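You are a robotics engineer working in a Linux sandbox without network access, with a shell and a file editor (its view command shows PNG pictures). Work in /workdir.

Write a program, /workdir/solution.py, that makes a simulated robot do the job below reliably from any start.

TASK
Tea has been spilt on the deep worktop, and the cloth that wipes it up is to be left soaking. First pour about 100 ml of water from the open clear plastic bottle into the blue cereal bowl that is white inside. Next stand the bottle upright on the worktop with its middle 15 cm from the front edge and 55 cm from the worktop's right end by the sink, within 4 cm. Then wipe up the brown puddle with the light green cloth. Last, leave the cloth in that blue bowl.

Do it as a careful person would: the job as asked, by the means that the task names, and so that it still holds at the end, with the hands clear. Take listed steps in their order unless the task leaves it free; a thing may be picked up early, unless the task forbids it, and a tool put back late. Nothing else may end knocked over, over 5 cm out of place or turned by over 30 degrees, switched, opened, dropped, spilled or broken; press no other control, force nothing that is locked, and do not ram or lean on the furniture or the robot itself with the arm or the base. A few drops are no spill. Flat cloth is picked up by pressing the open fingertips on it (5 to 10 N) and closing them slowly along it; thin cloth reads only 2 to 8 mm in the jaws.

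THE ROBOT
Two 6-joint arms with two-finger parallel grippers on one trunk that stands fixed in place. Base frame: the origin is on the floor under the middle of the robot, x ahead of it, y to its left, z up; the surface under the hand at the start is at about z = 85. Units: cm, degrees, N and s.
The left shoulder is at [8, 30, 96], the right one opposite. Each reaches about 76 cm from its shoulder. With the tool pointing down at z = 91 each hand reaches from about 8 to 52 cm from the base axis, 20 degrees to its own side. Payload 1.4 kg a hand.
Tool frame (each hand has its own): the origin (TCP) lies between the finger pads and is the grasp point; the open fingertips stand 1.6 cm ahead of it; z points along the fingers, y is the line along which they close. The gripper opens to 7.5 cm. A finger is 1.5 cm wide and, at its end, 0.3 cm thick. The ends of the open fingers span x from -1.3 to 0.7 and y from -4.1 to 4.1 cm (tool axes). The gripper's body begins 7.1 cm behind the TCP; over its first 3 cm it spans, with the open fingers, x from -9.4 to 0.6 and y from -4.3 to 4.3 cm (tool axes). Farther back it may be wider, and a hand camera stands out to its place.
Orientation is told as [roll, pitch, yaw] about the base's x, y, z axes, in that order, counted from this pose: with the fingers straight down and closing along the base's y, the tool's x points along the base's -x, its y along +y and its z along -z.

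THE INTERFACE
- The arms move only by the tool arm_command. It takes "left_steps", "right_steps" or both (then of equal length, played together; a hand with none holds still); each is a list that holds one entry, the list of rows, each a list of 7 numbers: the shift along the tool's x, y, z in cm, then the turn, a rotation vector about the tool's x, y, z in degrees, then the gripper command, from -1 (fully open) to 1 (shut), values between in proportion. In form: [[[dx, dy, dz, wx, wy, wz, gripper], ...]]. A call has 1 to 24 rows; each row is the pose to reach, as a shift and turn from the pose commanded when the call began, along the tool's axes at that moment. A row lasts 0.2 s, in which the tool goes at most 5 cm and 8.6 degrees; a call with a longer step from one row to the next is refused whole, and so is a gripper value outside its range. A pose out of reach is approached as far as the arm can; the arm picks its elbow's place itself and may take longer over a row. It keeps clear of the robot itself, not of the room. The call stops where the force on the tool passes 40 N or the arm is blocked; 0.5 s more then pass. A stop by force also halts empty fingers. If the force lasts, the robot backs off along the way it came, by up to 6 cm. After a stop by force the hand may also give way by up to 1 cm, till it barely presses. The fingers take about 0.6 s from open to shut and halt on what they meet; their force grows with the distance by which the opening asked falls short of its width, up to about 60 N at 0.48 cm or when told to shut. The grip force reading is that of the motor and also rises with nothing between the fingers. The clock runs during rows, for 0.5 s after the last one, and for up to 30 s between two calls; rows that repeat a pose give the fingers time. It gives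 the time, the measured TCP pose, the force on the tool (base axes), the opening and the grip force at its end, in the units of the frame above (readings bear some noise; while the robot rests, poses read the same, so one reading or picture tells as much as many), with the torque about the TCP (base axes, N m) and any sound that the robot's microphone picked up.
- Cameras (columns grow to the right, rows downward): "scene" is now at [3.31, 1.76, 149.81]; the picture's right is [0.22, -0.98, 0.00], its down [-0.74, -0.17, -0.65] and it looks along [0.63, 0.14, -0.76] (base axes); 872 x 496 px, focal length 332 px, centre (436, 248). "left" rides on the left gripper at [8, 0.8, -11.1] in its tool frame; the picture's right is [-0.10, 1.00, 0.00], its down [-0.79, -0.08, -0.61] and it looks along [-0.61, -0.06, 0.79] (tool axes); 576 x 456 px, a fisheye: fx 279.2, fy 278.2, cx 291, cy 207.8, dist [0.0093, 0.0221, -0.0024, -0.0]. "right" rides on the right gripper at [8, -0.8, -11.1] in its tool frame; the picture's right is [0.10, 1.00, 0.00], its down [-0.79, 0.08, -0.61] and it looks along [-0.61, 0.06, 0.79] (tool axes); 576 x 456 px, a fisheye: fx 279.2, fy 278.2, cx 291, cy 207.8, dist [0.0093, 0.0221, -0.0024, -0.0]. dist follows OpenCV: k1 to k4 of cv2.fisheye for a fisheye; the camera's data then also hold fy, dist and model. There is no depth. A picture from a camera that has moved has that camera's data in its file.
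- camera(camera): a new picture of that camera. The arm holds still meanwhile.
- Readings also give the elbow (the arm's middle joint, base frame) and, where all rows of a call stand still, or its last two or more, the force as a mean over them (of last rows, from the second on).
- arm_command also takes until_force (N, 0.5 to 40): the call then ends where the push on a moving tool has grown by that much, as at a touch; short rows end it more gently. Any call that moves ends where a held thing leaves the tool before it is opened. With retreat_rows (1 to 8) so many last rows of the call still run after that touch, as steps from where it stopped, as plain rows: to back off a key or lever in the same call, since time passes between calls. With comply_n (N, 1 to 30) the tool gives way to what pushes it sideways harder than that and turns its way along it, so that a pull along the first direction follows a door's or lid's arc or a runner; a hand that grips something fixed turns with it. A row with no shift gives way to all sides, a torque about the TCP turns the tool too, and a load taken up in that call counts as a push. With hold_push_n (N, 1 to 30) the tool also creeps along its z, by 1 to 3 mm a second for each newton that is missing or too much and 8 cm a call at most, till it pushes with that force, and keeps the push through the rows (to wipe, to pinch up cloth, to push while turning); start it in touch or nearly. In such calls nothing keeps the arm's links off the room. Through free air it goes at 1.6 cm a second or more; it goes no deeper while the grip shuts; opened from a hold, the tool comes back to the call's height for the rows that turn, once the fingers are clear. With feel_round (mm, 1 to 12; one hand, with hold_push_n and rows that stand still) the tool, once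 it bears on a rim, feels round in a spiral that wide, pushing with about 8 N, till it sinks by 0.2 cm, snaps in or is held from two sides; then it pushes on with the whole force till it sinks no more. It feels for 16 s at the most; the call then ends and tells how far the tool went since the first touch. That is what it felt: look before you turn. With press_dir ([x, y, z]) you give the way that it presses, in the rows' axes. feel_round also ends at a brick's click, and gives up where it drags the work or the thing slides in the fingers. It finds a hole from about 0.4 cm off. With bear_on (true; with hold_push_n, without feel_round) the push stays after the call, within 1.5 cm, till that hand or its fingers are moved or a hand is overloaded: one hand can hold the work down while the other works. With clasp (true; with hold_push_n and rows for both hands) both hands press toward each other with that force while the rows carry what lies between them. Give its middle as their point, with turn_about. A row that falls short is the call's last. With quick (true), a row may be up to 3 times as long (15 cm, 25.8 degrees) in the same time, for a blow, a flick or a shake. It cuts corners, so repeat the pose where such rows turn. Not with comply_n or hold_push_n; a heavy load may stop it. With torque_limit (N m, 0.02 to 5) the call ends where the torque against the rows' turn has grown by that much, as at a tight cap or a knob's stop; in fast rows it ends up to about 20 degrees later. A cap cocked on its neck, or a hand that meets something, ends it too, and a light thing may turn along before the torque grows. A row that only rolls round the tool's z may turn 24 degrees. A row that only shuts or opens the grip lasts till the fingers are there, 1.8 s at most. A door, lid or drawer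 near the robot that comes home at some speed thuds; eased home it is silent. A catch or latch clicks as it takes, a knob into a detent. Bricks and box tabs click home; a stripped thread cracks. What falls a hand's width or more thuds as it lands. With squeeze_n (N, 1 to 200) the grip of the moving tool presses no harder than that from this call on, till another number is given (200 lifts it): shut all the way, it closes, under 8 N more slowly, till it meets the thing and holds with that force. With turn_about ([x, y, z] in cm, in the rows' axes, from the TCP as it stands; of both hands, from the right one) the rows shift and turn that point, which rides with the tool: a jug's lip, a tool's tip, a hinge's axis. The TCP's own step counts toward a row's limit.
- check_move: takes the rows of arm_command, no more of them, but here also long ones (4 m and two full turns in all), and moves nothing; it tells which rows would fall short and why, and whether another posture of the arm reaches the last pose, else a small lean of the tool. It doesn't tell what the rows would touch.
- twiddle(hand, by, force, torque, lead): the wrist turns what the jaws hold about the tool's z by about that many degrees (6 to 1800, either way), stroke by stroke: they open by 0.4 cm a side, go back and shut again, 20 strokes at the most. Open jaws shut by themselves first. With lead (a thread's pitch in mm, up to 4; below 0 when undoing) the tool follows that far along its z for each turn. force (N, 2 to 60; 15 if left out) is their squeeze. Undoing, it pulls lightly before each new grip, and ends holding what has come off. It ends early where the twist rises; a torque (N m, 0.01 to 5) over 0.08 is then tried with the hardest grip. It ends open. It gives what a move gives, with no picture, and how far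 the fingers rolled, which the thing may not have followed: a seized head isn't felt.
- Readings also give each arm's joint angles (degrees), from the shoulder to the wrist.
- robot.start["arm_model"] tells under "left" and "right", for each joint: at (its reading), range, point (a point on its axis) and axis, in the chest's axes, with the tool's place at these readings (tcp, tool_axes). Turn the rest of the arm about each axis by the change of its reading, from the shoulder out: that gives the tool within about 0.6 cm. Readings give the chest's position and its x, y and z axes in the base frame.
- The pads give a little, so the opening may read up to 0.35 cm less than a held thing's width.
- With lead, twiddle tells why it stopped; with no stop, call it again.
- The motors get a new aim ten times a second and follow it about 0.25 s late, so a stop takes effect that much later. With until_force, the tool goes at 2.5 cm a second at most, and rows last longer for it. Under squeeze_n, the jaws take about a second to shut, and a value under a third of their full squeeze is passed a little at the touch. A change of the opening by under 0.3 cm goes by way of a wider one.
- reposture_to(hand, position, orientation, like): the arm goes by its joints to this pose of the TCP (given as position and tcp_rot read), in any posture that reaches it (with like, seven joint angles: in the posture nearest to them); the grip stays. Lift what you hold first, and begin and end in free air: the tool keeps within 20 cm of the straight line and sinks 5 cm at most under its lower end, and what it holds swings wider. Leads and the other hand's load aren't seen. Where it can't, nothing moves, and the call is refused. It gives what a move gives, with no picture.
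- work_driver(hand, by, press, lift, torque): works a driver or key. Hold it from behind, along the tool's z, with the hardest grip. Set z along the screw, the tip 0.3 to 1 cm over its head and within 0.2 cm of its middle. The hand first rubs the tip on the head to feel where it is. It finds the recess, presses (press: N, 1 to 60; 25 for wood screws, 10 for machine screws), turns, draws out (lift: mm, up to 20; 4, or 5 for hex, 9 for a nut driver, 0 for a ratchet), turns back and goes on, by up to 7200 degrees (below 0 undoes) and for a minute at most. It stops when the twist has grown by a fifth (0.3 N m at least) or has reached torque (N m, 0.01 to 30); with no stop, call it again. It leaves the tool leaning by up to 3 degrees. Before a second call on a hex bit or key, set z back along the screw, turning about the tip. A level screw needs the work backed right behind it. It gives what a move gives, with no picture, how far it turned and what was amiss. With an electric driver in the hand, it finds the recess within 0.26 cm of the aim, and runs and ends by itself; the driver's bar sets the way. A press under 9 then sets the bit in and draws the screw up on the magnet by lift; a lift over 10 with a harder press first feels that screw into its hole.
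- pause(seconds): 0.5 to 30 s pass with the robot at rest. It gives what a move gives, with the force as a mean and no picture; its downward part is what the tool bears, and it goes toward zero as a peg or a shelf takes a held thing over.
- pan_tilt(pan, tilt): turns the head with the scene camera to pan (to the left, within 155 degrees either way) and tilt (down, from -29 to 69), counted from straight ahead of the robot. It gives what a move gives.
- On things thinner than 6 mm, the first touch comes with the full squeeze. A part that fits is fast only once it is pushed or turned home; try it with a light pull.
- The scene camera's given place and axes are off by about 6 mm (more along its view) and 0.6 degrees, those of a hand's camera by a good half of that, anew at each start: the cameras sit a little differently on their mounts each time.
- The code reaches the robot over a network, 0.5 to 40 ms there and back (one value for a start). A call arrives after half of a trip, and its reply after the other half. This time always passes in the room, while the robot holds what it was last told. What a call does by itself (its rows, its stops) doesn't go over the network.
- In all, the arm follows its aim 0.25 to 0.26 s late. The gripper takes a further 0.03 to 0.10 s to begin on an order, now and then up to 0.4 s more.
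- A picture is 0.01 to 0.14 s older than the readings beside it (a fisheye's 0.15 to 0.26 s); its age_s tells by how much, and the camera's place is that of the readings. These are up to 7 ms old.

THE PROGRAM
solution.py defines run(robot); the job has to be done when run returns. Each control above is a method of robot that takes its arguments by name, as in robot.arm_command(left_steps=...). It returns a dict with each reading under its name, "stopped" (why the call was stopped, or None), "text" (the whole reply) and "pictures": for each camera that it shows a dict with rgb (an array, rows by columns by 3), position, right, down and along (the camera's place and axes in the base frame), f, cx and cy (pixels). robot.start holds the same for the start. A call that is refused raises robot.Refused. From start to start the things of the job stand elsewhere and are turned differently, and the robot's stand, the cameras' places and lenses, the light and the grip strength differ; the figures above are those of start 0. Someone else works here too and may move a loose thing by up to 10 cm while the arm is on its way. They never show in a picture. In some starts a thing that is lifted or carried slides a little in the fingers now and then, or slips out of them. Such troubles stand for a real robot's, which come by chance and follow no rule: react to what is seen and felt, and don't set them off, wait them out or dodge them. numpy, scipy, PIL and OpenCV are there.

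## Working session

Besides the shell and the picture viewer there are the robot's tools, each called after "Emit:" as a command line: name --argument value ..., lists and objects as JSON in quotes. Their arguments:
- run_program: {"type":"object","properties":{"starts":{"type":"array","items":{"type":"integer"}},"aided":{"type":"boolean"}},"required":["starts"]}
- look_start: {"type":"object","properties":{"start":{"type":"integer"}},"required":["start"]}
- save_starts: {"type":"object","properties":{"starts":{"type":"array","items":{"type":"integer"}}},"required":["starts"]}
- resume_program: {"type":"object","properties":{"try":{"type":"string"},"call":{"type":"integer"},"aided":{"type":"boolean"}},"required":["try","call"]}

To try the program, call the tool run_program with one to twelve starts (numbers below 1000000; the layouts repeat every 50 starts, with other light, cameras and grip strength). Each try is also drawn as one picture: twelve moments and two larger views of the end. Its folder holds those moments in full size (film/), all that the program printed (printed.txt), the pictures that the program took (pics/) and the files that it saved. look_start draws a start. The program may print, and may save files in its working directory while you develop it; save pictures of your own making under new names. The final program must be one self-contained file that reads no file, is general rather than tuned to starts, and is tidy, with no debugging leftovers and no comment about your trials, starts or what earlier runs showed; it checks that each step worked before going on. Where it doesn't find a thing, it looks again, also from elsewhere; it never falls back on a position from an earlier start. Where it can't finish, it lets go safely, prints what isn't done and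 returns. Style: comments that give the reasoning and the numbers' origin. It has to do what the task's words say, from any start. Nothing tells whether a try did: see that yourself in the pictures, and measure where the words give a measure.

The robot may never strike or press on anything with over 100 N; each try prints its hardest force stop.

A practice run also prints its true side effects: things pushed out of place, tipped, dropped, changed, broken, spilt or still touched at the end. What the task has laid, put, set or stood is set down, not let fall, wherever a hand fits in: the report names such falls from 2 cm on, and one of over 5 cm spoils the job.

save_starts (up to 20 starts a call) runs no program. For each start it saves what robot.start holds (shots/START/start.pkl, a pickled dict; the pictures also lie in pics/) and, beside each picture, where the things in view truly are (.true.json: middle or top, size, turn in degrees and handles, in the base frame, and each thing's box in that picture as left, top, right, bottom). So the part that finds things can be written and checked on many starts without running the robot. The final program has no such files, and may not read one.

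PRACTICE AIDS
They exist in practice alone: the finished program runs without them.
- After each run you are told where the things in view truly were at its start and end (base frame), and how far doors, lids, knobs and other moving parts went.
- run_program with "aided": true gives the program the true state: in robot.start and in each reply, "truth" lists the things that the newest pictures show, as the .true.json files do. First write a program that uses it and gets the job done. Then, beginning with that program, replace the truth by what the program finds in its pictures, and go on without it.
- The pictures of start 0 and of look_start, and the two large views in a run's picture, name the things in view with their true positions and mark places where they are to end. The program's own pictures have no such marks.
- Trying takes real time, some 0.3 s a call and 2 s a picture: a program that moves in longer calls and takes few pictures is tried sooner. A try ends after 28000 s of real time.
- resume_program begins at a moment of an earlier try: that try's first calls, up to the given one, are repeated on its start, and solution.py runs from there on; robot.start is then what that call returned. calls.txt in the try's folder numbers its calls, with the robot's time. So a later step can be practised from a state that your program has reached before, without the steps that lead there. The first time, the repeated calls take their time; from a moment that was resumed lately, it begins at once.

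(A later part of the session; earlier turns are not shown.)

View /workdir/pics/v.png

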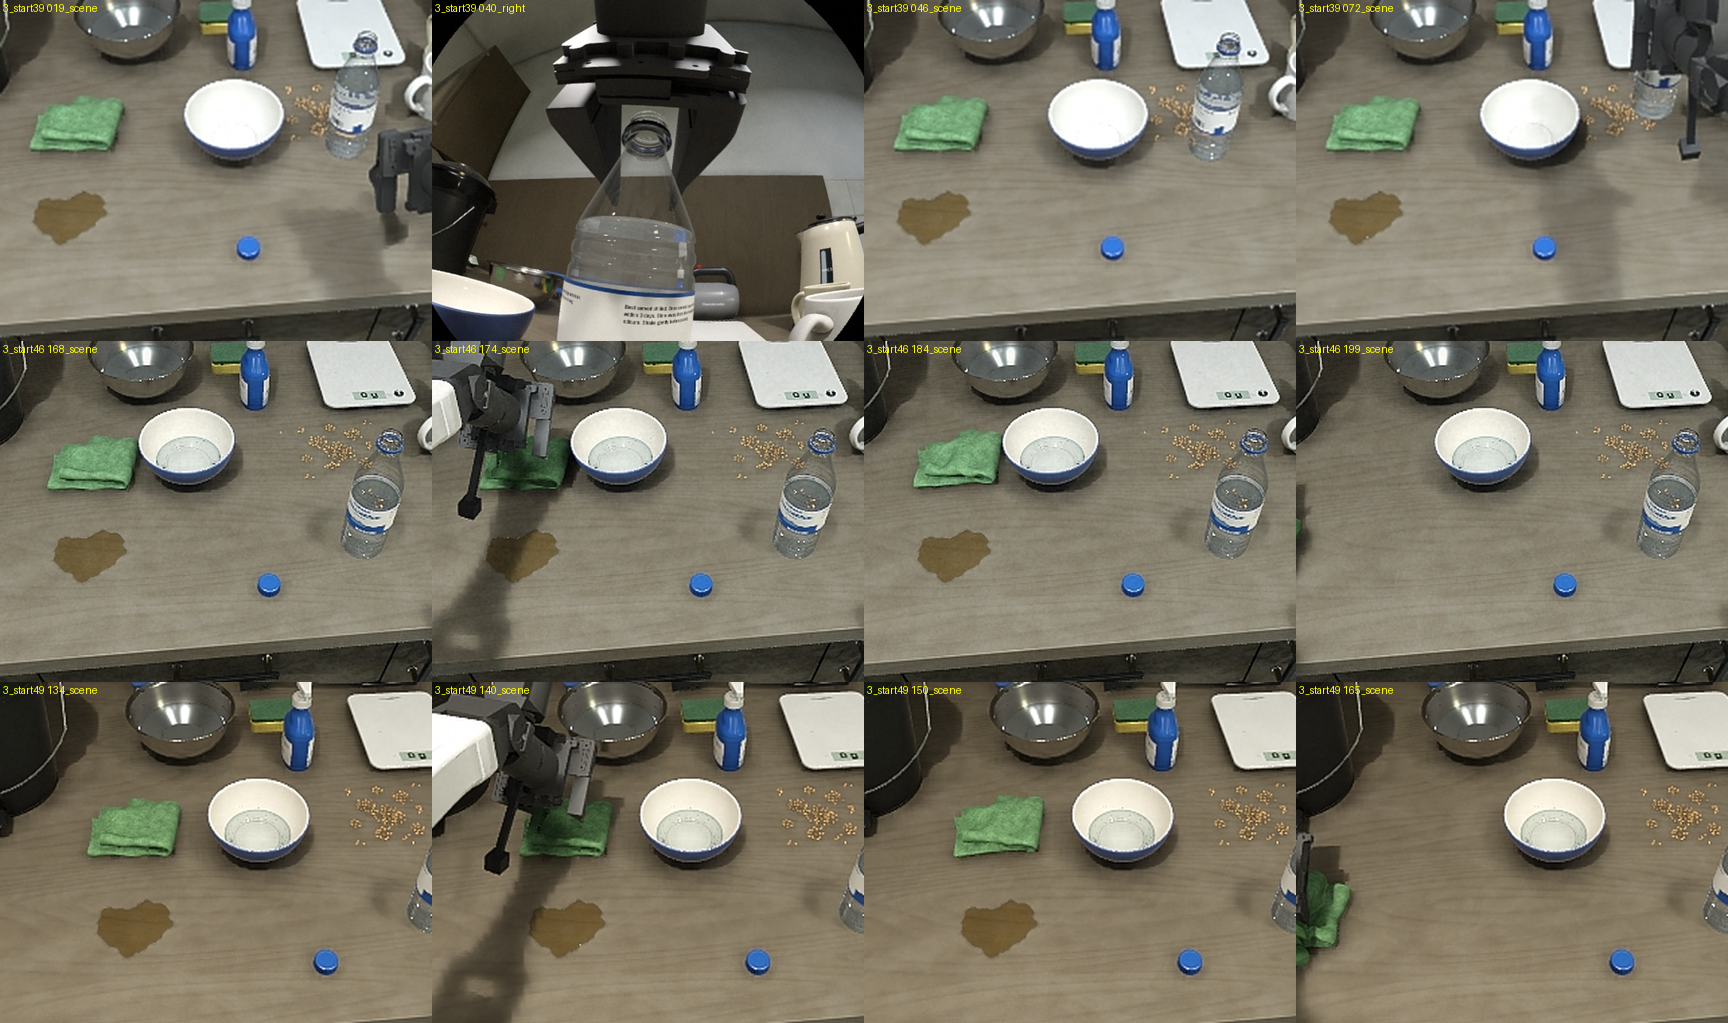

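```bash
cd /workdir && sed -n 420,820p solution.py
```

```text
    """The places of the cells in the mask's largest patch; None if that is too small."""
    count, labels, stats, _ = cv2.connectedComponentsWithStats(mask.astype(np.uint8))
    areas = stats[1:, cv2.CC_STAT_AREA] * CELL ** 2
    return GROUND[labels == areas.argmax() + 1] if count > 1 and areas.max() > least_area else None


def find_cloth(view, height=CLOTH_Z):
    """The places that the cloth covers. Even bunched it is larger than the green of the sponge."""
    ground = above(GROUND, height)
    return largest_patch((view.sample(view.green, ground) > 0.12) & view.shows(ground), 35)


def find_puddle(view):
    """The places that the puddle covers. Crumbs have its colour, but are under 1 cm across."""
    ground = above(GROUND)
    brown = (view.sample(view.tint, ground) < -0.25) & view.shows(ground)
    return largest_patch(cv2.morphologyEx(np.uint8(brown), cv2.MORPH_OPEN, np.ones((5, 5))), 15)


def tea_left(view, puddle):
    """The places in and round the puddle that still show a third of the tea's tint."""
    near = GROUND[length(GROUND - puddle.mean(0)) < 12]
    near = near[gaps(near, puddle) < 2]
    return near[view.sample(view.tint, above(near)) < -0.15]


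def hem_height(view, tcp):
    """How high the hanging cloth's lowest corner is. Seen from above, it errs on the low side."""
    heights = np.arange(0, tcp[2] - TOP, 0.5)
    across = np.arange(-9, 9, 0.5)[:, None] * unit(np.cross(UP, tcp - view.position))
    green = view.sample(view.green, above(tcp, heights)[:, None] + across) > 0.12
    return heights[green.sum(1) > 1].min(initial=heights[-1])


# ---------------------------------------------------------------------------------------------
# Arms
# ---------------------------------------------------------------------------------------------

# Where the tool truly is to be, the gripper command, and the force that the tool is to exert.
Aim = namedtuple("Aim", "position axes grip force")
OPEN, SHUT = -1.0, 1.0
NO_FORCE = np.zeros(3)


def between(a, b, count):
    """Evenly spaced aims from a (left out) to b."""
    swing = turn_vector(a.axes.T @ b.axes)
    return [Aim(a.position + k * (b.position - a.position), a.axes @ turn(k * swing),
                a.grip + k * (b.grip - a.grip), a.force + k * (b.force - a.force))
            for k in np.linspace(0, 1, int(np.ceil(count)) + 1)[1:]]


def row_count(a, b, step, swing):
    return max(length(b.position - a.position) / step, length(turn_vector(a.axes.T @ b.axes)) / swing)


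class Arm:
    """One soft arm, driven by where its tool truly is. Three things part that from the command,
    and each is kept as a set of joint angles: the slack between motors and links, which a camera
    shows; the trim by which the motors rest off their aim; and the give under a known force."""

    # Of the seven joints that are read, the third is fixed.
    JOINTS = [0, 1, 3, 4, 5, 6]
    # N cm per radian, from how far each joint gives under a known weight.
    STIFFNESS = np.array([8000, 8000, 8000, 1000, 1000, 1000])
    # The usual size of the slack. Most of the stated 2 to 6 degrees lie in the wrist's pitch.
    SLACK = np.array([0.4, 0.4, 0.5, 4.0, 1.5, 2.0])
    # An arm at rest some 8 cm from its command counts as blocked, and friction takes up to 2 of them.
    MOST_LEAD = 6.0

    def __init__(self, robot, side):
        self.robot, self.side = robot, side
        model, chest = robot.start["arm_model"][side], np.array(robot.start["chest position"])
        self.zero = np.array(model["at"])[self.JOINTS]
        self.limits = np.array(model["range"], float)[self.JOINTS] + [1, -1]
        self.limits[2, 0] = 10  # A straight elbow could flip over.
        self.pivots = np.array(model["point"])[self.JOINTS] + chest
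        self.hinges = unit(np.array(model["axis"])[self.JOINTS])
        self.zero_position = np.array(model["tcp"]) + chest
        self.zero_axes = Rotation.from_matrix(np.transpose(model["tool_axes"])).as_matrix()
        self.joints, self.slack, self.trim = self.zero, np.zeros(6), np.zeros(6)
        self.stalls = False
        self.read(robot.start)
        self.aim = self.command = Aim(*self.reading, OPEN, NO_FORCE)
        view = View(robot.start["pictures"][side])
        self.cast, self.mount = view.cast, hand_mount(view, *self.reading)

    def read(self, reply):
        angles = Rotation.from_euler("xyz", reply[self.side + "_tcp_rot"], degrees=True)
        self.reading = np.array(reply[self.side + "_position"]), angles.as_matrix() @ FINGERS_DOWN
        self.joints = self.solve(*self.reading)[0]
        self.width = reply[self.side + "_gripper_width"]
        self.time = reply["time_s"]

    def forward(self, joints):
        """The tool's position and axes, and their Jacobian, in which a radian counts as 20 cm."""
        axes, shift, pivots, hinges = np.eye(3), np.zeros(3), [], []
        for pivot, hinge, angle in zip(self.pivots, self.hinges, joints - self.zero):
            pivots.append(axes @ pivot + shift)
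            hinges.append(axes @ hinge)
            axes = axes @ turn(angle * hinge)
            shift = pivots[-1] - axes @ pivot
        position, hinges = axes @ self.zero_position + shift, np.array(hinges)
        jacobian = np.vstack([np.cross(hinges, position - pivots).T, 20 * hinges.T])
        return position, axes @ self.zero_axes, jacobian

    def solve(self, position, axes):
        """The joints that come nearest to a pose, by damped least squares, and how far they miss."""
        joints = self.joints
        for _ in range(30):
            at, facing, jacobian = self.forward(joints)
            miss = np.r_[position - at, 20 * np.radians(turn_vector(axes @ facing.T))]
            if length(miss) < 0.01:
                break
            step = np.degrees(jacobian.T @ np.linalg.solve(jacobian @ jacobian.T + np.eye(6), miss))
            joints = np.clip(joints + step * min(1, 20 / abs(step).max()), *self.limits.T)
        return joints, length(miss)

    def offset(self, slack):
        """The readings are set so that in the starting pose the wrist's slack only turns the tool."""
        return self.zero_position - self.forward(self.zero + slack * [0, 0, 0, 1, 1, 1])[0]

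    def links_for(self, position, axes):
        """The links' angles for a true pose, and how far they miss it."""
        return self.solve(position - self.offset(self.slack), axes)

    def reaches(self, position, axes):
        """With 2 degrees to spare in each motor, and the elbow bent by 32 or more: a straighter arm
        turns a light push on its joints into a hard one along its length."""
        links, miss = self.links_for(position, axes)
        motors = links - self.slack
        spare = np.minimum(motors - self.limits[:, 0], self.limits[:, 1] - motors)
        return miss < 0.05 and spare.min() > 2 and motors[2] > 32

    def bearing(self, place):
        return np.degrees(np.arctan2(place[1] - self.pivots[0, 1], place[0] - self.pivots[0, 0]))

    def least_lean(self, position, least=0):
        """The farther the place, the flatter the hand must lie to get there."""
        yaw = self.bearing(position)
        return next((lean for lean in range(least, 86, 2) if self.reaches(position, tool_axes(yaw, lean))), 86)

    def pose(self, slack=None, motors=None):
        """The tool's true position and axes, or those that another slack or other motor angles would mean."""
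        slack, motors = self.slack if slack is None else slack, self.joints if motors is None else motors
        position, axes, _ = self.forward(motors + slack)
        return position + self.offset(slack), axes

    def set_slack(self, slack):
        position, axes = self.pose(slack, self.links_for(*self.aim[:2])[0] - self.slack)
        self.aim, self.slack = self.aim._replace(position=position, axes=axes), slack

    def look(self, rest=True):
        """The hand camera's view from its true place. Its pictures are late, so the arm rests first."""
        if rest:
            self.pause()
        view = View(self.robot.camera(camera=self.side)["pictures"][self.side], self.cast)
        position, axes = self.pose()
        correction = axes @ self.reading[1].T
        view.position = position + correction @ (view.position - self.reading[0])
        view.axes = correction @ view.axes
        return view.remount(self.mount)

    def pause(self, seconds=0.5):
        self.read(self.robot.pause(seconds=seconds))

    def move(self, position=None, axes=None, grip=None, force=None, **options):
        """Goes straight to an aim; what is left out stays as it is."""
        given = (position, axes, grip, force)
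        self.follow([Aim(*(old if new is None else new for old, new in zip(self.aim, given)))], **options)

    def command_for(self, aim):
        links = self.links_for(aim.position, aim.axes)[0]
        jacobian = self.forward(links)[2][:3]
        lead = np.radians(self.trim) + jacobian.T @ aim.force / self.STIFFNESS
        lead /= max(1, length(jacobian @ lead) / self.MOST_LEAD)
        motors = np.clip(links - self.slack + np.degrees(lead), *self.limits.T)
        return Aim(*self.forward(motors)[:2], aim.grip, aim.force)

    def follow(self, waypoints, step=3.0, swing=6.0, rows=1, **options):
        """Goes through the aims, by at most step cm, swing degrees and 2 N in a row."""
        aims = [self.aim]
        for b in waypoints:
            a = aims[-1]
            aims += between(a, b, max(rows, row_count(a, b, step, swing) + length(b.force - a.force) / 2))
        if self.stalls and aims[-1].force[2] > 0:
            for aim in aims[:0:-2][::-1]:
                self.hold_at(aim)
            return
        plan = [(self.aim, self.command)]
        for aim in aims[1:]:
            # A row over 5 cm or 8.6 degrees would be refused.
            a, b = plan[-1][1], self.command_for(aim)
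            plan += [(aim, command) for command in between(a, b, max(1, row_count(a, b, 4.8, 8.3)))]
        for first in range(1, len(plan), 24):
            self.send(plan[first:first + 24], options)

    def send(self, plan, options):
        origin, back = self.command.position, self.command.axes.T
        rows = [np.r_[back @ (c.position - origin), turn_vector(back @ c.axes), np.clip(c.grip, -1, 1)].tolist()
                for _, c in plan]
        reply = self.robot.arm_command(**{self.side + "_steps": [rows]}, **options)
        self.read(reply)
        self.aim, self.command = plan[-1]
        stop = reply["stopped"]
        if not stop:
            return
        # An arm with much slack that has got to its aim under a load or a press is at times taken for
        # blocked, and sags. It is told its aim again, and from then on carries loads without rows.
        if "blocked" in stop and self.aim.force.any() and length((self.pose()[0] - self.aim.position)[:2]) < 3:
            self.stalls = True
            self.hold_at(self.aim)
            return
        loaded = self.aim.force[2] > 0 and "left the tool" not in stop
        self.stay(self.aim.force if loaded else NO_FORCE)
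        raise Setback(stop)

    def hold_at(self, aim):
        """Orders a nearby aim outright. Rows count from the commanded pose, which after a stop is
        one that no reading gives, and very short ones are the likeliest to end as blocked."""
        command = self.command_for(aim)
        angles = Rotation.from_matrix(command.axes @ FINGERS_DOWN).as_euler("xyz", degrees=True)
        self.read(self.robot.reposture_to(hand=self.side, position=command.position.tolist(),
                                          orientation=angles.tolist(), like=np.insert(self.joints, 2, 0).tolist()))
        self.aim, self.command = aim, command

    def stay(self, force=NO_FORCE):
        self.aim = Aim(*self.pose(), self.aim.grip, force)
        self.command = Aim(*self.reading, self.aim.grip, force)
        self.hold_at(self.aim)

    def settle(self, tolerance):
        """Adds what the motors fall short by to their trim, till the tool is where it should be.
        Only four fifths are added, as a joint that breaks free of its friction goes a little far."""
        for _ in range(2):
            if (length(self.pose()[0] - self.aim.position) > tolerance
                    and length(self.command.position - self.reading[0]) < self.MOST_LEAD):
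                short = self.links_for(*self.aim[:2])[0] - self.slack - self.joints
                self.trim = np.clip(self.trim + 0.8 * short, -3, 3)
                self.hold_at(self.aim)


def bowl_clearance(bowl, position, axes, opening=7.5):
    """The gap between the bowl and the hand's tips, fingers, knuckles and camera."""
    half = opening / 2
    corners = np.array([[0.5, half + 0.4, 1.6], [0.5, half + 1.0, -1.5], [0.5, half + 2.5, -5],
                        [0.5, half + 3.3, -7], [0.6, 4.3, -7], [0.6, 4.3, -10],
                        [5, 2.5, -10], [10, 2.5, -10], [10, 2.5, -14]])
    points = position + np.vstack([corners, corners * [1, -1, 1]]) @ axes.T
    heights = points[:, 2] - TOP
    wall = np.interp(heights, [0, 3, RIM_Z], [4.5, 6.3, RIM_R])
    return np.hypot(np.maximum(length(points[:, :2] - bowl) - wall, 0), np.maximum(heights - RIM_Z, 0)).min()


# ---------------------------------------------------------------------------------------------
# The job
# ---------------------------------------------------------------------------------------------

class Head:
    """The head camera, with the pan and tilt of each way that it looks."""

    WORK, RIGHT, LEFT, HIGH = (-5, 48), (-45, 45), (25, 45), (-5, 25)

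    def __init__(self, robot):
        self.robot, self.gaze, self.mount = robot, None, np.zeros(6)
        self.cast = View(robot.start["pictures"]["scene"]).cast

    def calibrate(self):
        self.mount = head_mount([self.look(g) for g in (self.LEFT, self.HIGH, self.WORK, self.RIGHT)])

    def look(self, gaze=WORK):
        if gaze != self.gaze:
            self.robot.pan_tilt(pan=gaze[0], tilt=gaze[1])
            self.gaze = gaze
        return View(self.robot.camera(camera="scene")["pictures"]["scene"], self.cast).remount(self.mount)

    def locate(self, finder, name, gazes=(WORK, RIGHT, LEFT)):
        """Looks one way after the other till the thing is found."""
        for gaze in gazes:
            found = finder(self.look(gaze))
            if found is not None:
                return found
        raise Setback(f"the {name} is not to be seen")


class BottleWork:
    """The right hand's part: take the bottle, pour, stand it on its place."""

    # The jaws take the label, a little over the water's centre of weight.
    GRIP_Z = 9.5
    # Steeper, the hand would meet the neck; flatter, the camera under it would meet the worktop.
    LEANS = (70, 74, 78)
    # The carried bottle's lowest point passes over the bowl and over the mug, which is 9.5 cm high.
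    CARRY_Z = 10.5
    # By the bottle's shape, its water reaches the lip at 76 degrees of tilt at the earliest, and
    # each degree more lets out about 20 ml, so by 84 degrees some has to show in the bowl.
    DRY_TILT, FIRST_TILT, WET_TILT, LAST_TILT = 62, 76, 84.5, 90

    def __init__(self, arm, head):
        self.arm, self.head = arm, head
        self.place = None
        self.poured, self.dosed, self.stood = 0.0, False, False
        self.hold = None  # The held bottle's grip point and axis, in tool axes.
        self.sides = cycle([0, -12, 12])  # Each new approach sees the bottle from another side.

    def undone(self):
        return ([f"pouring {DOSE:.0f} ml (the bowl shows {self.poured:.0f})"] * (not self.dosed)
                + ["standing the bottle on its place"] * (not self.stood))

    def do(self):
        if self.place is None:
            self.place = self.head.locate(find_bottle_place, "worktop's corner",
                                          (Head.RIGHT, (-55, 40), (-35, 55)))
        if self.dosed and self.on_its_place():
            return
        self.take()
        if not self.dosed:
            self.pour()
        self.stand()
        self.withdraw()
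        if not self.on_its_place():
            raise Setback("the bottle does not stand on its place")

    def on_its_place(self):
        """Of the 4 cm allowed, 1.5 are kept for the camera's error."""
        self.stood = False
        self.stood = length(self.head.locate(find_bottle, "bottle") - self.place) < 2.5
        return self.stood

    def let_go(self):
        arm = self.arm
        if self.holding():
            self.stand()
        elif arm.aim.grip != OPEN:
            # A bottle that has slid through the jaws stands right under them, so they open where they are.
            arm.stay()
            arm.move(grip=OPEN, rows=3)
        self.withdraw()

    def park(self, yaw):
        """Drawn back and raised, so that the head sees past the hand."""
        self.arm.move(above(self.arm.pivots[0] + 30 * heading(yaw), 14), tool_axes(yaw, self.LEANS[0]), swing=8)

    def withdraw(self):
        """Straight back till the fingers are clear of the bottle, then up and off to the right.
        Leaning so, the hand comes no nearer to its shoulder than 27 cm."""
        arm = self.arm
        self.hold = None
        ahead = unit(arm.aim.axes[:, 2] * [1, 1, 0])
        room = length((arm.aim.position - arm.pivots[0])[:2]) - 27
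        arm.move(arm.aim.position - np.clip(room, 0, 18) * ahead + 1.5 * UP, step=2)
        self.park(-30)

    def holding(self):
        """The jaws read 0.5 cm under the body's width; on the neck or on nothing they read under 3."""
        return self.hold is not None and 4.8 < self.arm.width < 6.9

    def way_in(self, bottle, bowl, aside):
        """The least lean, and the heading nearest to the one wished for, with which the hand
        reaches the bottle and stays 2 cm off the bowl, or else as far off as it can."""
        arm, grip, best = self.arm, above(bottle, self.GRIP_Z), (0, None, None)
        for lean in self.LEANS:
            for yaw in arm.bearing(bottle) + np.array(sorted(range(-40, 41, 4), key=lambda a: abs(a - aside))):
                axes = tool_axes(yaw, lean)
                gap = min(2, *(bowl_clearance(bowl, grip - d * heading(yaw), axes) for d in range(0, 19, 2)))
                if gap > best[0] and arm.reaches(grip - 0.7 * heading(yaw), axes):
                    best = gap, yaw, lean
        if best[1] is None:
            raise Setback("there is no free way to the bottle")
        return best[1:]

    def sight_bottle(self, bottle):
        """The standing bottle's grip point by the hand camera. It is known to stand upright on
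        the worktop, so whatever the picture says against that is put down to the arm's slack."""
        arm = self.arm
        seen = fit_label(arm.look(), above(bottle), UP)
        if seen is None:
            raise Setback("the hand's camera does not show the bottle where it stood")
        position, axes = arm.pose()
        own_grip, own_axis = axes.T @ (seen[0] + self.GRIP_Z * seen[1] - position), axes.T @ seen[1]

        def misfit(slack):
            """Each part is divided by how well it is known."""
            position, axes = arm.pose(slack)
            off = position + axes @ own_grip - above(bottle, self.GRIP_Z)
            return np.r_[np.tanh(off[:2] / 0.8), off[2] / 0.15, (axes @ own_axis)[:2] / 0.035, slack / Arm.SLACK]

        slack = least_squares(misfit, np.zeros(6), diff_step=1e-3).x
        position, axes = arm.pose(slack)
        grip = position + axes @ own_grip
        # Head and hand disagree by up to 2.5 cm through the errors of their cameras alone.
        if length(grip[:2] - bottle) > 3.5:
            raise Setback("the bottle is no longer where it stood")
        arm.set_slack(slack)
        return grip

    def take(self):
        arm, aside = self.arm, next(self.sides)
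        bottle, bowl = self.head.locate(find_bottle, "bottle"), self.head.locate(find_bowl, "bowl")
        # The first halt is so far off that a bottle moved by 10 cm meanwhile is not met.
        for _ in range(4):
```

```bash
cd /workdir && sed -n 820,1214p solution.py
```

```text
        for _ in range(4):
            yaw, lean = self.way_in(bottle, bowl, aside)
            gap = min(16, length(bottle - arm.pivots[0, :2]) - 26)
            arm.move(above(bottle, self.GRIP_Z + 3) - gap * heading(yaw), tool_axes(yaw, lean))
            now = find_bottle(self.head.look())
            if now is None or length(now - bottle) < 1.5:
                break
            bottle = now
        # The open jaws leave 0.5 cm on each side, so the aim is renewed twice on the way in.
        for gap in (8, 4.5, 0):
            grip = self.sight_bottle(bottle)
            arm.move(grip - gap * heading(yaw), tool_axes(yaw, lean), step=1.5)
            arm.settle(0.35)
        # Some nine times the bottle's weight, yet short of the full squeeze, as the plastic is thin.
        arm.move(grip=SHUT, squeeze_n=40)
        # The jaws set the bottle square to the line along which they close.
        self.hold = np.zeros(3), unit(arm.pose()[1].T @ UP * [1, 0, 1])
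        self.check_hold()
        # The soft arm takes up the weight first, and the hold is checked again once it bears it.
        arm.move(arm.aim.position + UP, force=self.weight(), rows=5)
        arm.move(arm.aim.position + 3 * UP, step=0.8)
        self.check_hold()
        if self.hangs_low():
            self.set_down(grip, yaw)
            raise Setback("the bottle slid down in the jaws as it was lifted")
        # As straight up as the reach allows.
        aims = [self.holding_at(grip - back * heading(yaw), yaw) for back in range(4)]
        arm.follow([next((aim for aim in aims if arm.reaches(*aim[:2])), aims[-1])], step=1)

    def weight(self):
        return (BOTTLE_WEIGHT - self.poured * 0.0098) * UP

    def check_hold(self):
        """Makes sure that the bottle is in the jaws, and notes how it sits there now."""
        view = self.arm.look()
        if not self.holding():
            raise Setback("the bottle is not in the jaws")
        position, axes = self.arm.pose()
        axis = axes @ self.hold[1]
        seen = fit_label(view, position + axes @ self.hold[0] - self.GRIP_Z * axis, axis, held=True)
        if seen is not None:
            self.hold = axes.T @ (seen[0] + self.GRIP_Z * seen[1] - position), self.hold[1]

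    def holding_at(self, place, yaw, tilt=0, height=None):
        """The aim that has the grip point over a place and the bottle tilted to the left about
        the heading. It is at carrying height unless told, and then never under 16 cm, since the
        gripper's body swings over the bowl's rim."""
        if height is None:
            a = np.radians(tilt)
            height = max(16, self.CARRY_Z + self.GRIP_Z * np.cos(a) + BOTTLE_R * np.sin(a))
        axes = tool_axes(yaw, self.LEANS[0])
        axes = turn(-tilt * heading(yaw)) @ turn(np.degrees(np.cross(axes @ self.hold[1], UP))) @ axes
        return Aim(above(place, height) - axes @ self.hold[0], axes, SHUT, self.weight())

    def pouring_stand(self, bowl):
        """Where the grip point goes, and the heading. The mouth is 11.8 cm from the grip, so from
        14 cm away the stream falls just short of the middle. For a far bowl the grip stays a little
        short, and the heading turns to the right, but not so far that the wrist hides the bowl."""
        arm = self.arm
        for aside, short in ((0, 0), (0, 1), (5, 1), (5, 2), (10, 2), (15, 2), (20, 3)):
            yaw = arm.bearing(bowl) - aside
            place = above(bowl) - 14 * heading(yaw + 90) - short * heading(yaw)
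            if all(arm.reaches(*self.holding_at(place, yaw, tilt)[:2]) for tilt in (self.FIRST_TILT, 85)):
                return place, yaw
        raise Setback("the bowl is out of reach")

    def pour(self):
        arm = self.arm
        for _ in range(4):
            bowl = self.head.locate(find_bowl, "bowl")
            place, yaw = self.pouring_stand(bowl)
            # Upright, the hand reaches 4 cm less far than on its side.
            way = [(place - 4 * (1 - t / self.DRY_TILT) * heading(yaw), yaw, t) for t in (0, 20, 40, self.DRY_TILT)]
            arm.follow([self.holding_at(*way[0])], step=2, swing=4)
            arm.follow([self.holding_at(*pose) for pose in way[1:]], swing=5)
            self.check_hold()
            # The bowl may have been moved while the hand was on its way.
            bowl = find_bowl(self.head.look(), near=bowl)
            if bowl is not None and not self.hangs_low():
                self.dose(bowl, place, yaw)
            arm.follow([self.holding_at(*pose) for pose in way[::-1]])
            if self.dosed:
                return
            if self.hangs_low():
                raise Setback("the bottle has slid too far down in the jaws to pour with")
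        raise Setback(f"the bowl shows only {self.poured:.0f} ml")

    def hangs_low(self):
        """The body begins to narrow 4.5 cm over the grip point."""
        return self.hold[0] @ self.hold[1] < -2.8

    def gauge(self, bowl):
        """In bright light the white bowl is overexposed for the head, so the hand's camera looks too.
        Each is good to about 4 ml; a reading far under the other has missed the water's edge."""
        views = self.head.look(), set_on_rim(self.arm.look(rest=False), bowl)
        readings = np.array([water_in(view, bowl) for view in views])
        return readings[readings > readings.max() - 15].mean()

    def stream(self, bowl, place, yaw):
        """Tilts on in small steps while the cameras watch the water rise, till it is about to reach
        the dose or they no longer show it. Returns the tilt reached."""
        arm, tilt, levels, stepped, blind = self.arm, self.FIRST_TILT, [], 0, 0
        arm.follow([self.holding_at(place, yaw, tilt - 6)], step=1, swing=3)
        arm.settle(1.0)
        arm.follow([self.holding_at(place, yaw, tilt)], swing=1.5)
        while tilt < (self.LAST_TILT if self.poured else self.WET_TILT) and blind < 3 and self.holding():
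            water = self.gauge(bowl)
            # Under a stream the water's edge reads about a millimetre lower than at rest, which is 9 ml.
            water += 9 * (water > 0)
            blind = blind + 1 if water < self.poured - 25 else 0
            self.poured = max(self.poured, water)
            levels.append((arm.time, self.poured))
            then, less = levels[-3:][0]
            flow = min((self.poured - less) / max(arm.time - then, 1), 25)
            # Nearly a second's flow is in the air or still follows once the arm is told to end it.
            if self.poured + max(0.8 * flow, 4) > DOSE:
                break
            # At a steady tilt the flow dies away over some 3.5 s; a step takes 1.5 s to show.
            lacking = DOSE + 5 - self.poured - 3.5 * flow
            if lacking > 8 and not blind and arm.time > stepped + (1.5 if self.poured else 0):
                tilt += min(lacking / 35, 1)
                arm.hold_at(self.holding_at(place, yaw, tilt))
                stepped = arm.time
            else:
                arm.pause()
        return tilt

    def dose(self, bowl, place, yaw):
        """Pours the bulk in one stream. Only still water reads true, so what then lacks is added
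        in sips, each judged at rest."""
        arm, tilt = self.arm, self.stream(bowl, place, yaw)
        while True:
            arm.follow([self.holding_at(place, yaw, self.DRY_TILT)], swing=5)
            arm.pause(2.5)
            water = self.gauge(bowl)
            self.poured = water or self.poured
            self.dosed, blind = self.poured > DOSE - 8, water < self.poured
            if self.dosed or blind or tilt >= self.LAST_TILT:
                return
            self.check_hold()
            tilt += min((DOSE - water) / 30, 1)
            arm.follow([self.holding_at(place, yaw, tilt)], swing=1.5)
            arm.pause(3)

    def stand(self):
        arm = self.arm
        here, yaw = arm.aim.position, arm.bearing(self.place)
        if length(here[:2] - self.place) > 3:
            arm.follow([self.holding_at(here, arm.bearing(here)), self.holding_at(self.place, yaw)], step=2, swing=4)
        self.check_hold()
        arm.follow([self.holding_at(self.place, yaw, height=self.GRIP_Z + 3)], step=1.5)
        arm.settle(0.6)
        self.check_hold()
        self.set_down(self.place, yaw)

    def set_down(self, place, yaw):
        arm = self.arm
        arm.follow([self.holding_at(place, yaw, height=self.GRIP_Z)], step=0.6)
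        # The hand goes from bearing the bottle to pressing on it lightly. If it sinks by that,
        # the foot was not yet on the worktop.
        for _ in range(3):
            arm.move(force=-1.0 * UP, rows=5)
            sunk = arm.aim.position[2] - arm.pose()[0][2]
            if sunk < 1:
                break
            arm.move(arm.aim.position - sunk * UP, step=0.6)
        arm.move(force=NO_FORCE)
        self.hold = None
        arm.move(grip=OPEN, rows=3)


class ClothWork:
    """The left hand's part: pinch the cloth, wipe up the tea, lay the cloth in the bowl."""

    # The TCP's height when the fingertips press the folded cloth on the worktop.
    TOUCH_Z = 2.4
    # Beyond this lean the camera comes within 2 cm of the worktop.
    MOST_LEAN = 50
    # Pinched in its middle, the folded cloth hangs 11 cm down, and it has to clear the bowl's rim.
    CARRY_Z = 22

    def __init__(self, arm, head):
        self.arm, self.head = arm, head
        self.puddle = self.tea = self.bowl = None
        self.passes, self.soaking = 0, False

    def undone(self):
        return ["wiping up the tea"] * (not self.wiped()) + ["leaving the cloth in the bowl"] * (not self.soaking)

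    def do(self):
        if self.soaks():
            return
        if self.puddle is None:
            self.puddle = self.tea = self.head.locate(find_puddle, "puddle")
        self.pinch()
        self.wipe()
        self.soak()
        if not self.soaks():
            raise Setback("the cloth does not lie in the bowl")

    def wiped(self):
        return self.tea is not None and len(self.tea) < 2

    def soaks(self):
        """The cloth fills the bowl nearly to the rim, so its middle has little room to be off."""
        cloth = find_cloth(self.head.look(), RIM_Z - 1) if self.passes else None
        self.soaking = cloth is not None and length(cloth.mean(0) - self.bowl) < 4.5
        return self.soaking

    def let_go(self):
        """A cloth in the air is laid down first, where the puddle was: that place is free."""
        arm = self.arm
        if self.holding() and arm.aim.position[2] > TOP + 10:
            self.go(above(self.puddle.mean(0), self.CARRY_Z), 30, step=2)
            self.go(above(self.puddle.mean(0), self.TOUCH_Z + 1), 24, step=1.5)
        self.release()

    def release(self):
        """Two thirds open, the fingers free the cloth and still fit in the bowl."""
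        arm = self.arm
        arm.move(force=NO_FORCE, grip=min(arm.aim.grip, -0.3), rows=4)
        self.go(above(arm.aim.position, 16), 30, step=1.5)
        self.park()

    def park(self):
        """Drawn back and to the left, so that the head sees past the hand."""
        self.arm.move(above(self.arm.pivots[0] + 30 * heading(20), 13), tool_axes(20, 15), OPEN, swing=8)

    def at(self, position, least_lean, force=NO_FORCE):
        """The aim with the fingers straight out from the shoulder and as steep as reach allows."""
        axes = tool_axes(self.arm.bearing(position), self.arm.least_lean(position, least_lean))
        return Aim(position, axes, self.arm.aim.grip, force)

    def go(self, position, least_lean, **options):
        self.arm.follow([self.at(position, least_lean)], **options)

    def holding(self):
        """Empty jaws read 0, and the thinnest cloth 0.2 cm."""
        return self.arm.aim.grip == SHUT and self.arm.width > 0.12

    def check_hold(self):
        if not self.holding():
            raise Setback("the cloth is not in the jaws")

    def sight_puddle(self):
        """Finds the arm's slack: the one with which its camera sees the puddle, which is flat and
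        cannot be moved, where the head sees it."""
        arm, middle = self.arm, self.puddle.mean(0)
        self.go(above(middle, 12), 36)
        view = arm.look()
        position, axes = arm.pose()
        brown = np.clip(-view.tint / 0.4, 0, 1)
        around = middle + mesh(np.arange(-8, 8, 0.5), np.arange(-8, 8, 0.5))
        off = gaps(around, self.puddle)
        inside, outside = above(self.puddle[::4]), above(around[(off > CELL) & (off < 2)])

        def match(slacks):
            poses = [arm.pose(slack) for slack in slacks]
            within, without = (view.sample(brown, np.array([position + (points - p) @ a @ axes.T for p, a in poses]))
                               for points in (inside, outside))
            return within.mean(1) - without.mean(1) - 0.02 * length(slacks / Arm.SLACK) ** 2

        slack, score = search(match, np.zeros(6), Arm.SLACK, 250, 8)
        if score > 0.3:
            arm.set_slack(slack)

    def pinch_aim(self, cloth):
        """The pinch nearest to the cloth's middle that is in reach and keeps the hand off the bowl.
        The leaning fingertips land about 1 cm ahead of the TCP."""
        arm, middle = self.arm, cloth.mean(0)
        shifts = mesh(np.arange(-6, 6.1, 0.75), np.arange(-6, 6.1, 0.75))
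        places = middle + shifts[np.argsort(length(shifts))]
        for place in places[gaps(places, cloth) < CELL]:
            yaw = arm.bearing(place)
            spot = above(place, self.TOUCH_Z) - heading(yaw)
            if arm.reaches(spot, tool_axes(yaw, self.MOST_LEAN)):
                lean = min(arm.least_lean(spot, 16) + 4, self.MOST_LEAN)
                if bowl_clearance(self.bowl, spot, tool_axes(yaw, lean)) > 1:
                    return spot, yaw, lean
        raise Setback("the cloth is out of reach")

    def pinch(self):
        arm = self.arm
        cloth, self.bowl = self.head.locate(find_cloth, "cloth"), self.head.locate(find_bowl, "bowl")
        if not self.passes and not arm.slack.any():
            self.sight_puddle()
        spot, yaw, lean = self.pinch_aim(cloth)
        arm.follow([self.at(spot + 10 * UP - 8 * heading(yaw), lean), self.at(spot + 5 * UP - 2 * heading(yaw), lean)])
        # The hand now hides part of the cloth, but none of it should show where none lay.
        seen = find_cloth(self.head.look())
        if seen is not None and gaps(seen, cloth).max() > 2:
            raise Setback("the cloth is no longer where it lay")
        self.go(spot + 2 * UP, lean, step=1.5)
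        # The task gives 5 to 10 N, and a slow closing.
        arm.move(spot, tool_axes(yaw, lean), force=-8 * UP, step=1)
        arm.move(grip=SHUT, rows=12, squeeze_n=200)
        self.check_hold()

    def strokes(self):
        """Strokes from side to side that work toward the robot 3 cm apart, and then away from it
        in between. The pinched cloth cleans some 3 cm round a point 2 cm beyond the TCP, and the
        dragged tips trail their aim by 2.5 cm. Each further pass takes in 1 cm more all round."""
        low, high = self.tea.min(0) - [1.5, 2.5] - self.passes, self.tea.max(0) + [-2, 2.5] + self.passes
        lines = np.linspace(high[0], low[0], 2 * int(np.ceil((high[0] - low[0]) / 3.2)) + 1)
        ends = [high[1], low[1]]
        places = np.array([[x, y] for i, x in enumerate([*lines[::2], *lines[-2::-2]]) for y in ends[::(-1) ** i]])
        # The shut hand is 6 cm wide at the height of the bowl's rim.
        off = places - self.bowl
        return self.bowl + unit(off) * np.maximum(length(off), RIM_R + 3)[:, None]

    def wipe(self):
        """After each pass the cloth is drawn aside, so that the head sees what is left."""
        arm = self.arm
        while not self.wiped() and self.passes < 4:
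            arm.follow([self.at(above(place, self.TOUCH_Z), 24, -6 * UP) for place in self.strokes()], step=1.8)
            self.go(above(self.puddle.mean(0) + [0, 18], self.TOUCH_Z + 1.5), 24, step=2)
            self.check_hold()
            self.passes += 1
            self.tea = tea_left(self.head.look(), self.puddle)
            self.bowl = self.head.locate(find_bowl, "bowl")

    def over_bowl(self, height):
        """The cloth hangs some 2 cm beyond the TCP, which may stay up to 4 cm short of the middle."""
        for short in (2, 3, 4):
            aim = self.at(above(self.bowl, height) - short * heading(self.arm.bearing(self.bowl)), 30)
            if self.arm.reaches(aim.position, aim.axes):
                return aim
        raise Setback("the bowl is out of reach")

    def carry_to_bowl(self):
        arm, aside = self.arm, self.arm.aim.position
        self.go(above(aside, self.CARRY_Z), 30, step=2)
        # A cloth that has come unfolded hangs lower.
        height = self.CARRY_Z + 1.5 * max(0, RIM_Z - hem_height(self.head.look(), arm.pose()[0]))
        for _ in range(3):
            self.go(above(aside, height), 30, step=2)
            self.check_hold()
            self.bowl = self.head.locate(find_bowl, "bowl")
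            arm.follow([self.over_bowl(height)], step=2)
            if find_bowl(self.head.look(), near=self.bowl) is not None:
                return

    def soak(self):
        self.carry_to_bowl()
        self.check_hold()
        # As deep as the leaning fingers clear the near rim and the camera clears the worktop.
        for height in np.arange(5, 11, 0.5):
            aim = self.over_bowl(height)
            lean = np.arccos(-aim.axes[2, 2])
            to_rim = RIM_R - length(aim.position[:2] - self.bowl)
            camera = aim.position + aim.axes @ [8, 0, -11.1]
            if height + to_rim / np.tan(lean) > RIM_Z + 2 and camera[2] > TOP + 4:
                break
        self.arm.follow([aim], step=1.2)
        self.release()


def succeeds(robot, step):
    try:
        step()
    except (Setback, robot.Refused) as setback:
        print(f"Setback: {setback}.")
        return False
    return True


def attempt(robot, work):
    """Does one hand's part. After a setback the hand lets go, and takes up what is still undone."""
    for _ in range(6):
        if succeeds(robot, work.do):
            return True
        if not any(succeeds(robot, work.let_go) for _ in range(4)):
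            break
    return False


def run(robot):
    head, left, right = Head(robot), Arm(robot, "left"), Arm(robot, "right")
    bottle, cloth = BottleWork(right, head), ClothWork(left, head)

    def get_ready():
        # The fingers begin 2 cm over the worktop, so they rise before they swing.
        for arm in (left, right):
            arm.move(arm.aim.position + [-6, 0, 5], step=4)
        bottle.park(2)
        cloth.park()
        head.calibrate()

    if any(succeeds(robot, get_ready) for _ in range(2)):
        # The bottle comes up a second time only to make sure that it still stands on its place.
        for work in (bottle, cloth, bottle):
            if not attempt(robot, work):
                break
    undone = bottle.undone() + cloth.undone()
    print("Not done: " + "; ".join(undone) + "." if undone else f"Done, with {bottle.poured:.0f} ml in the bowl.")
```

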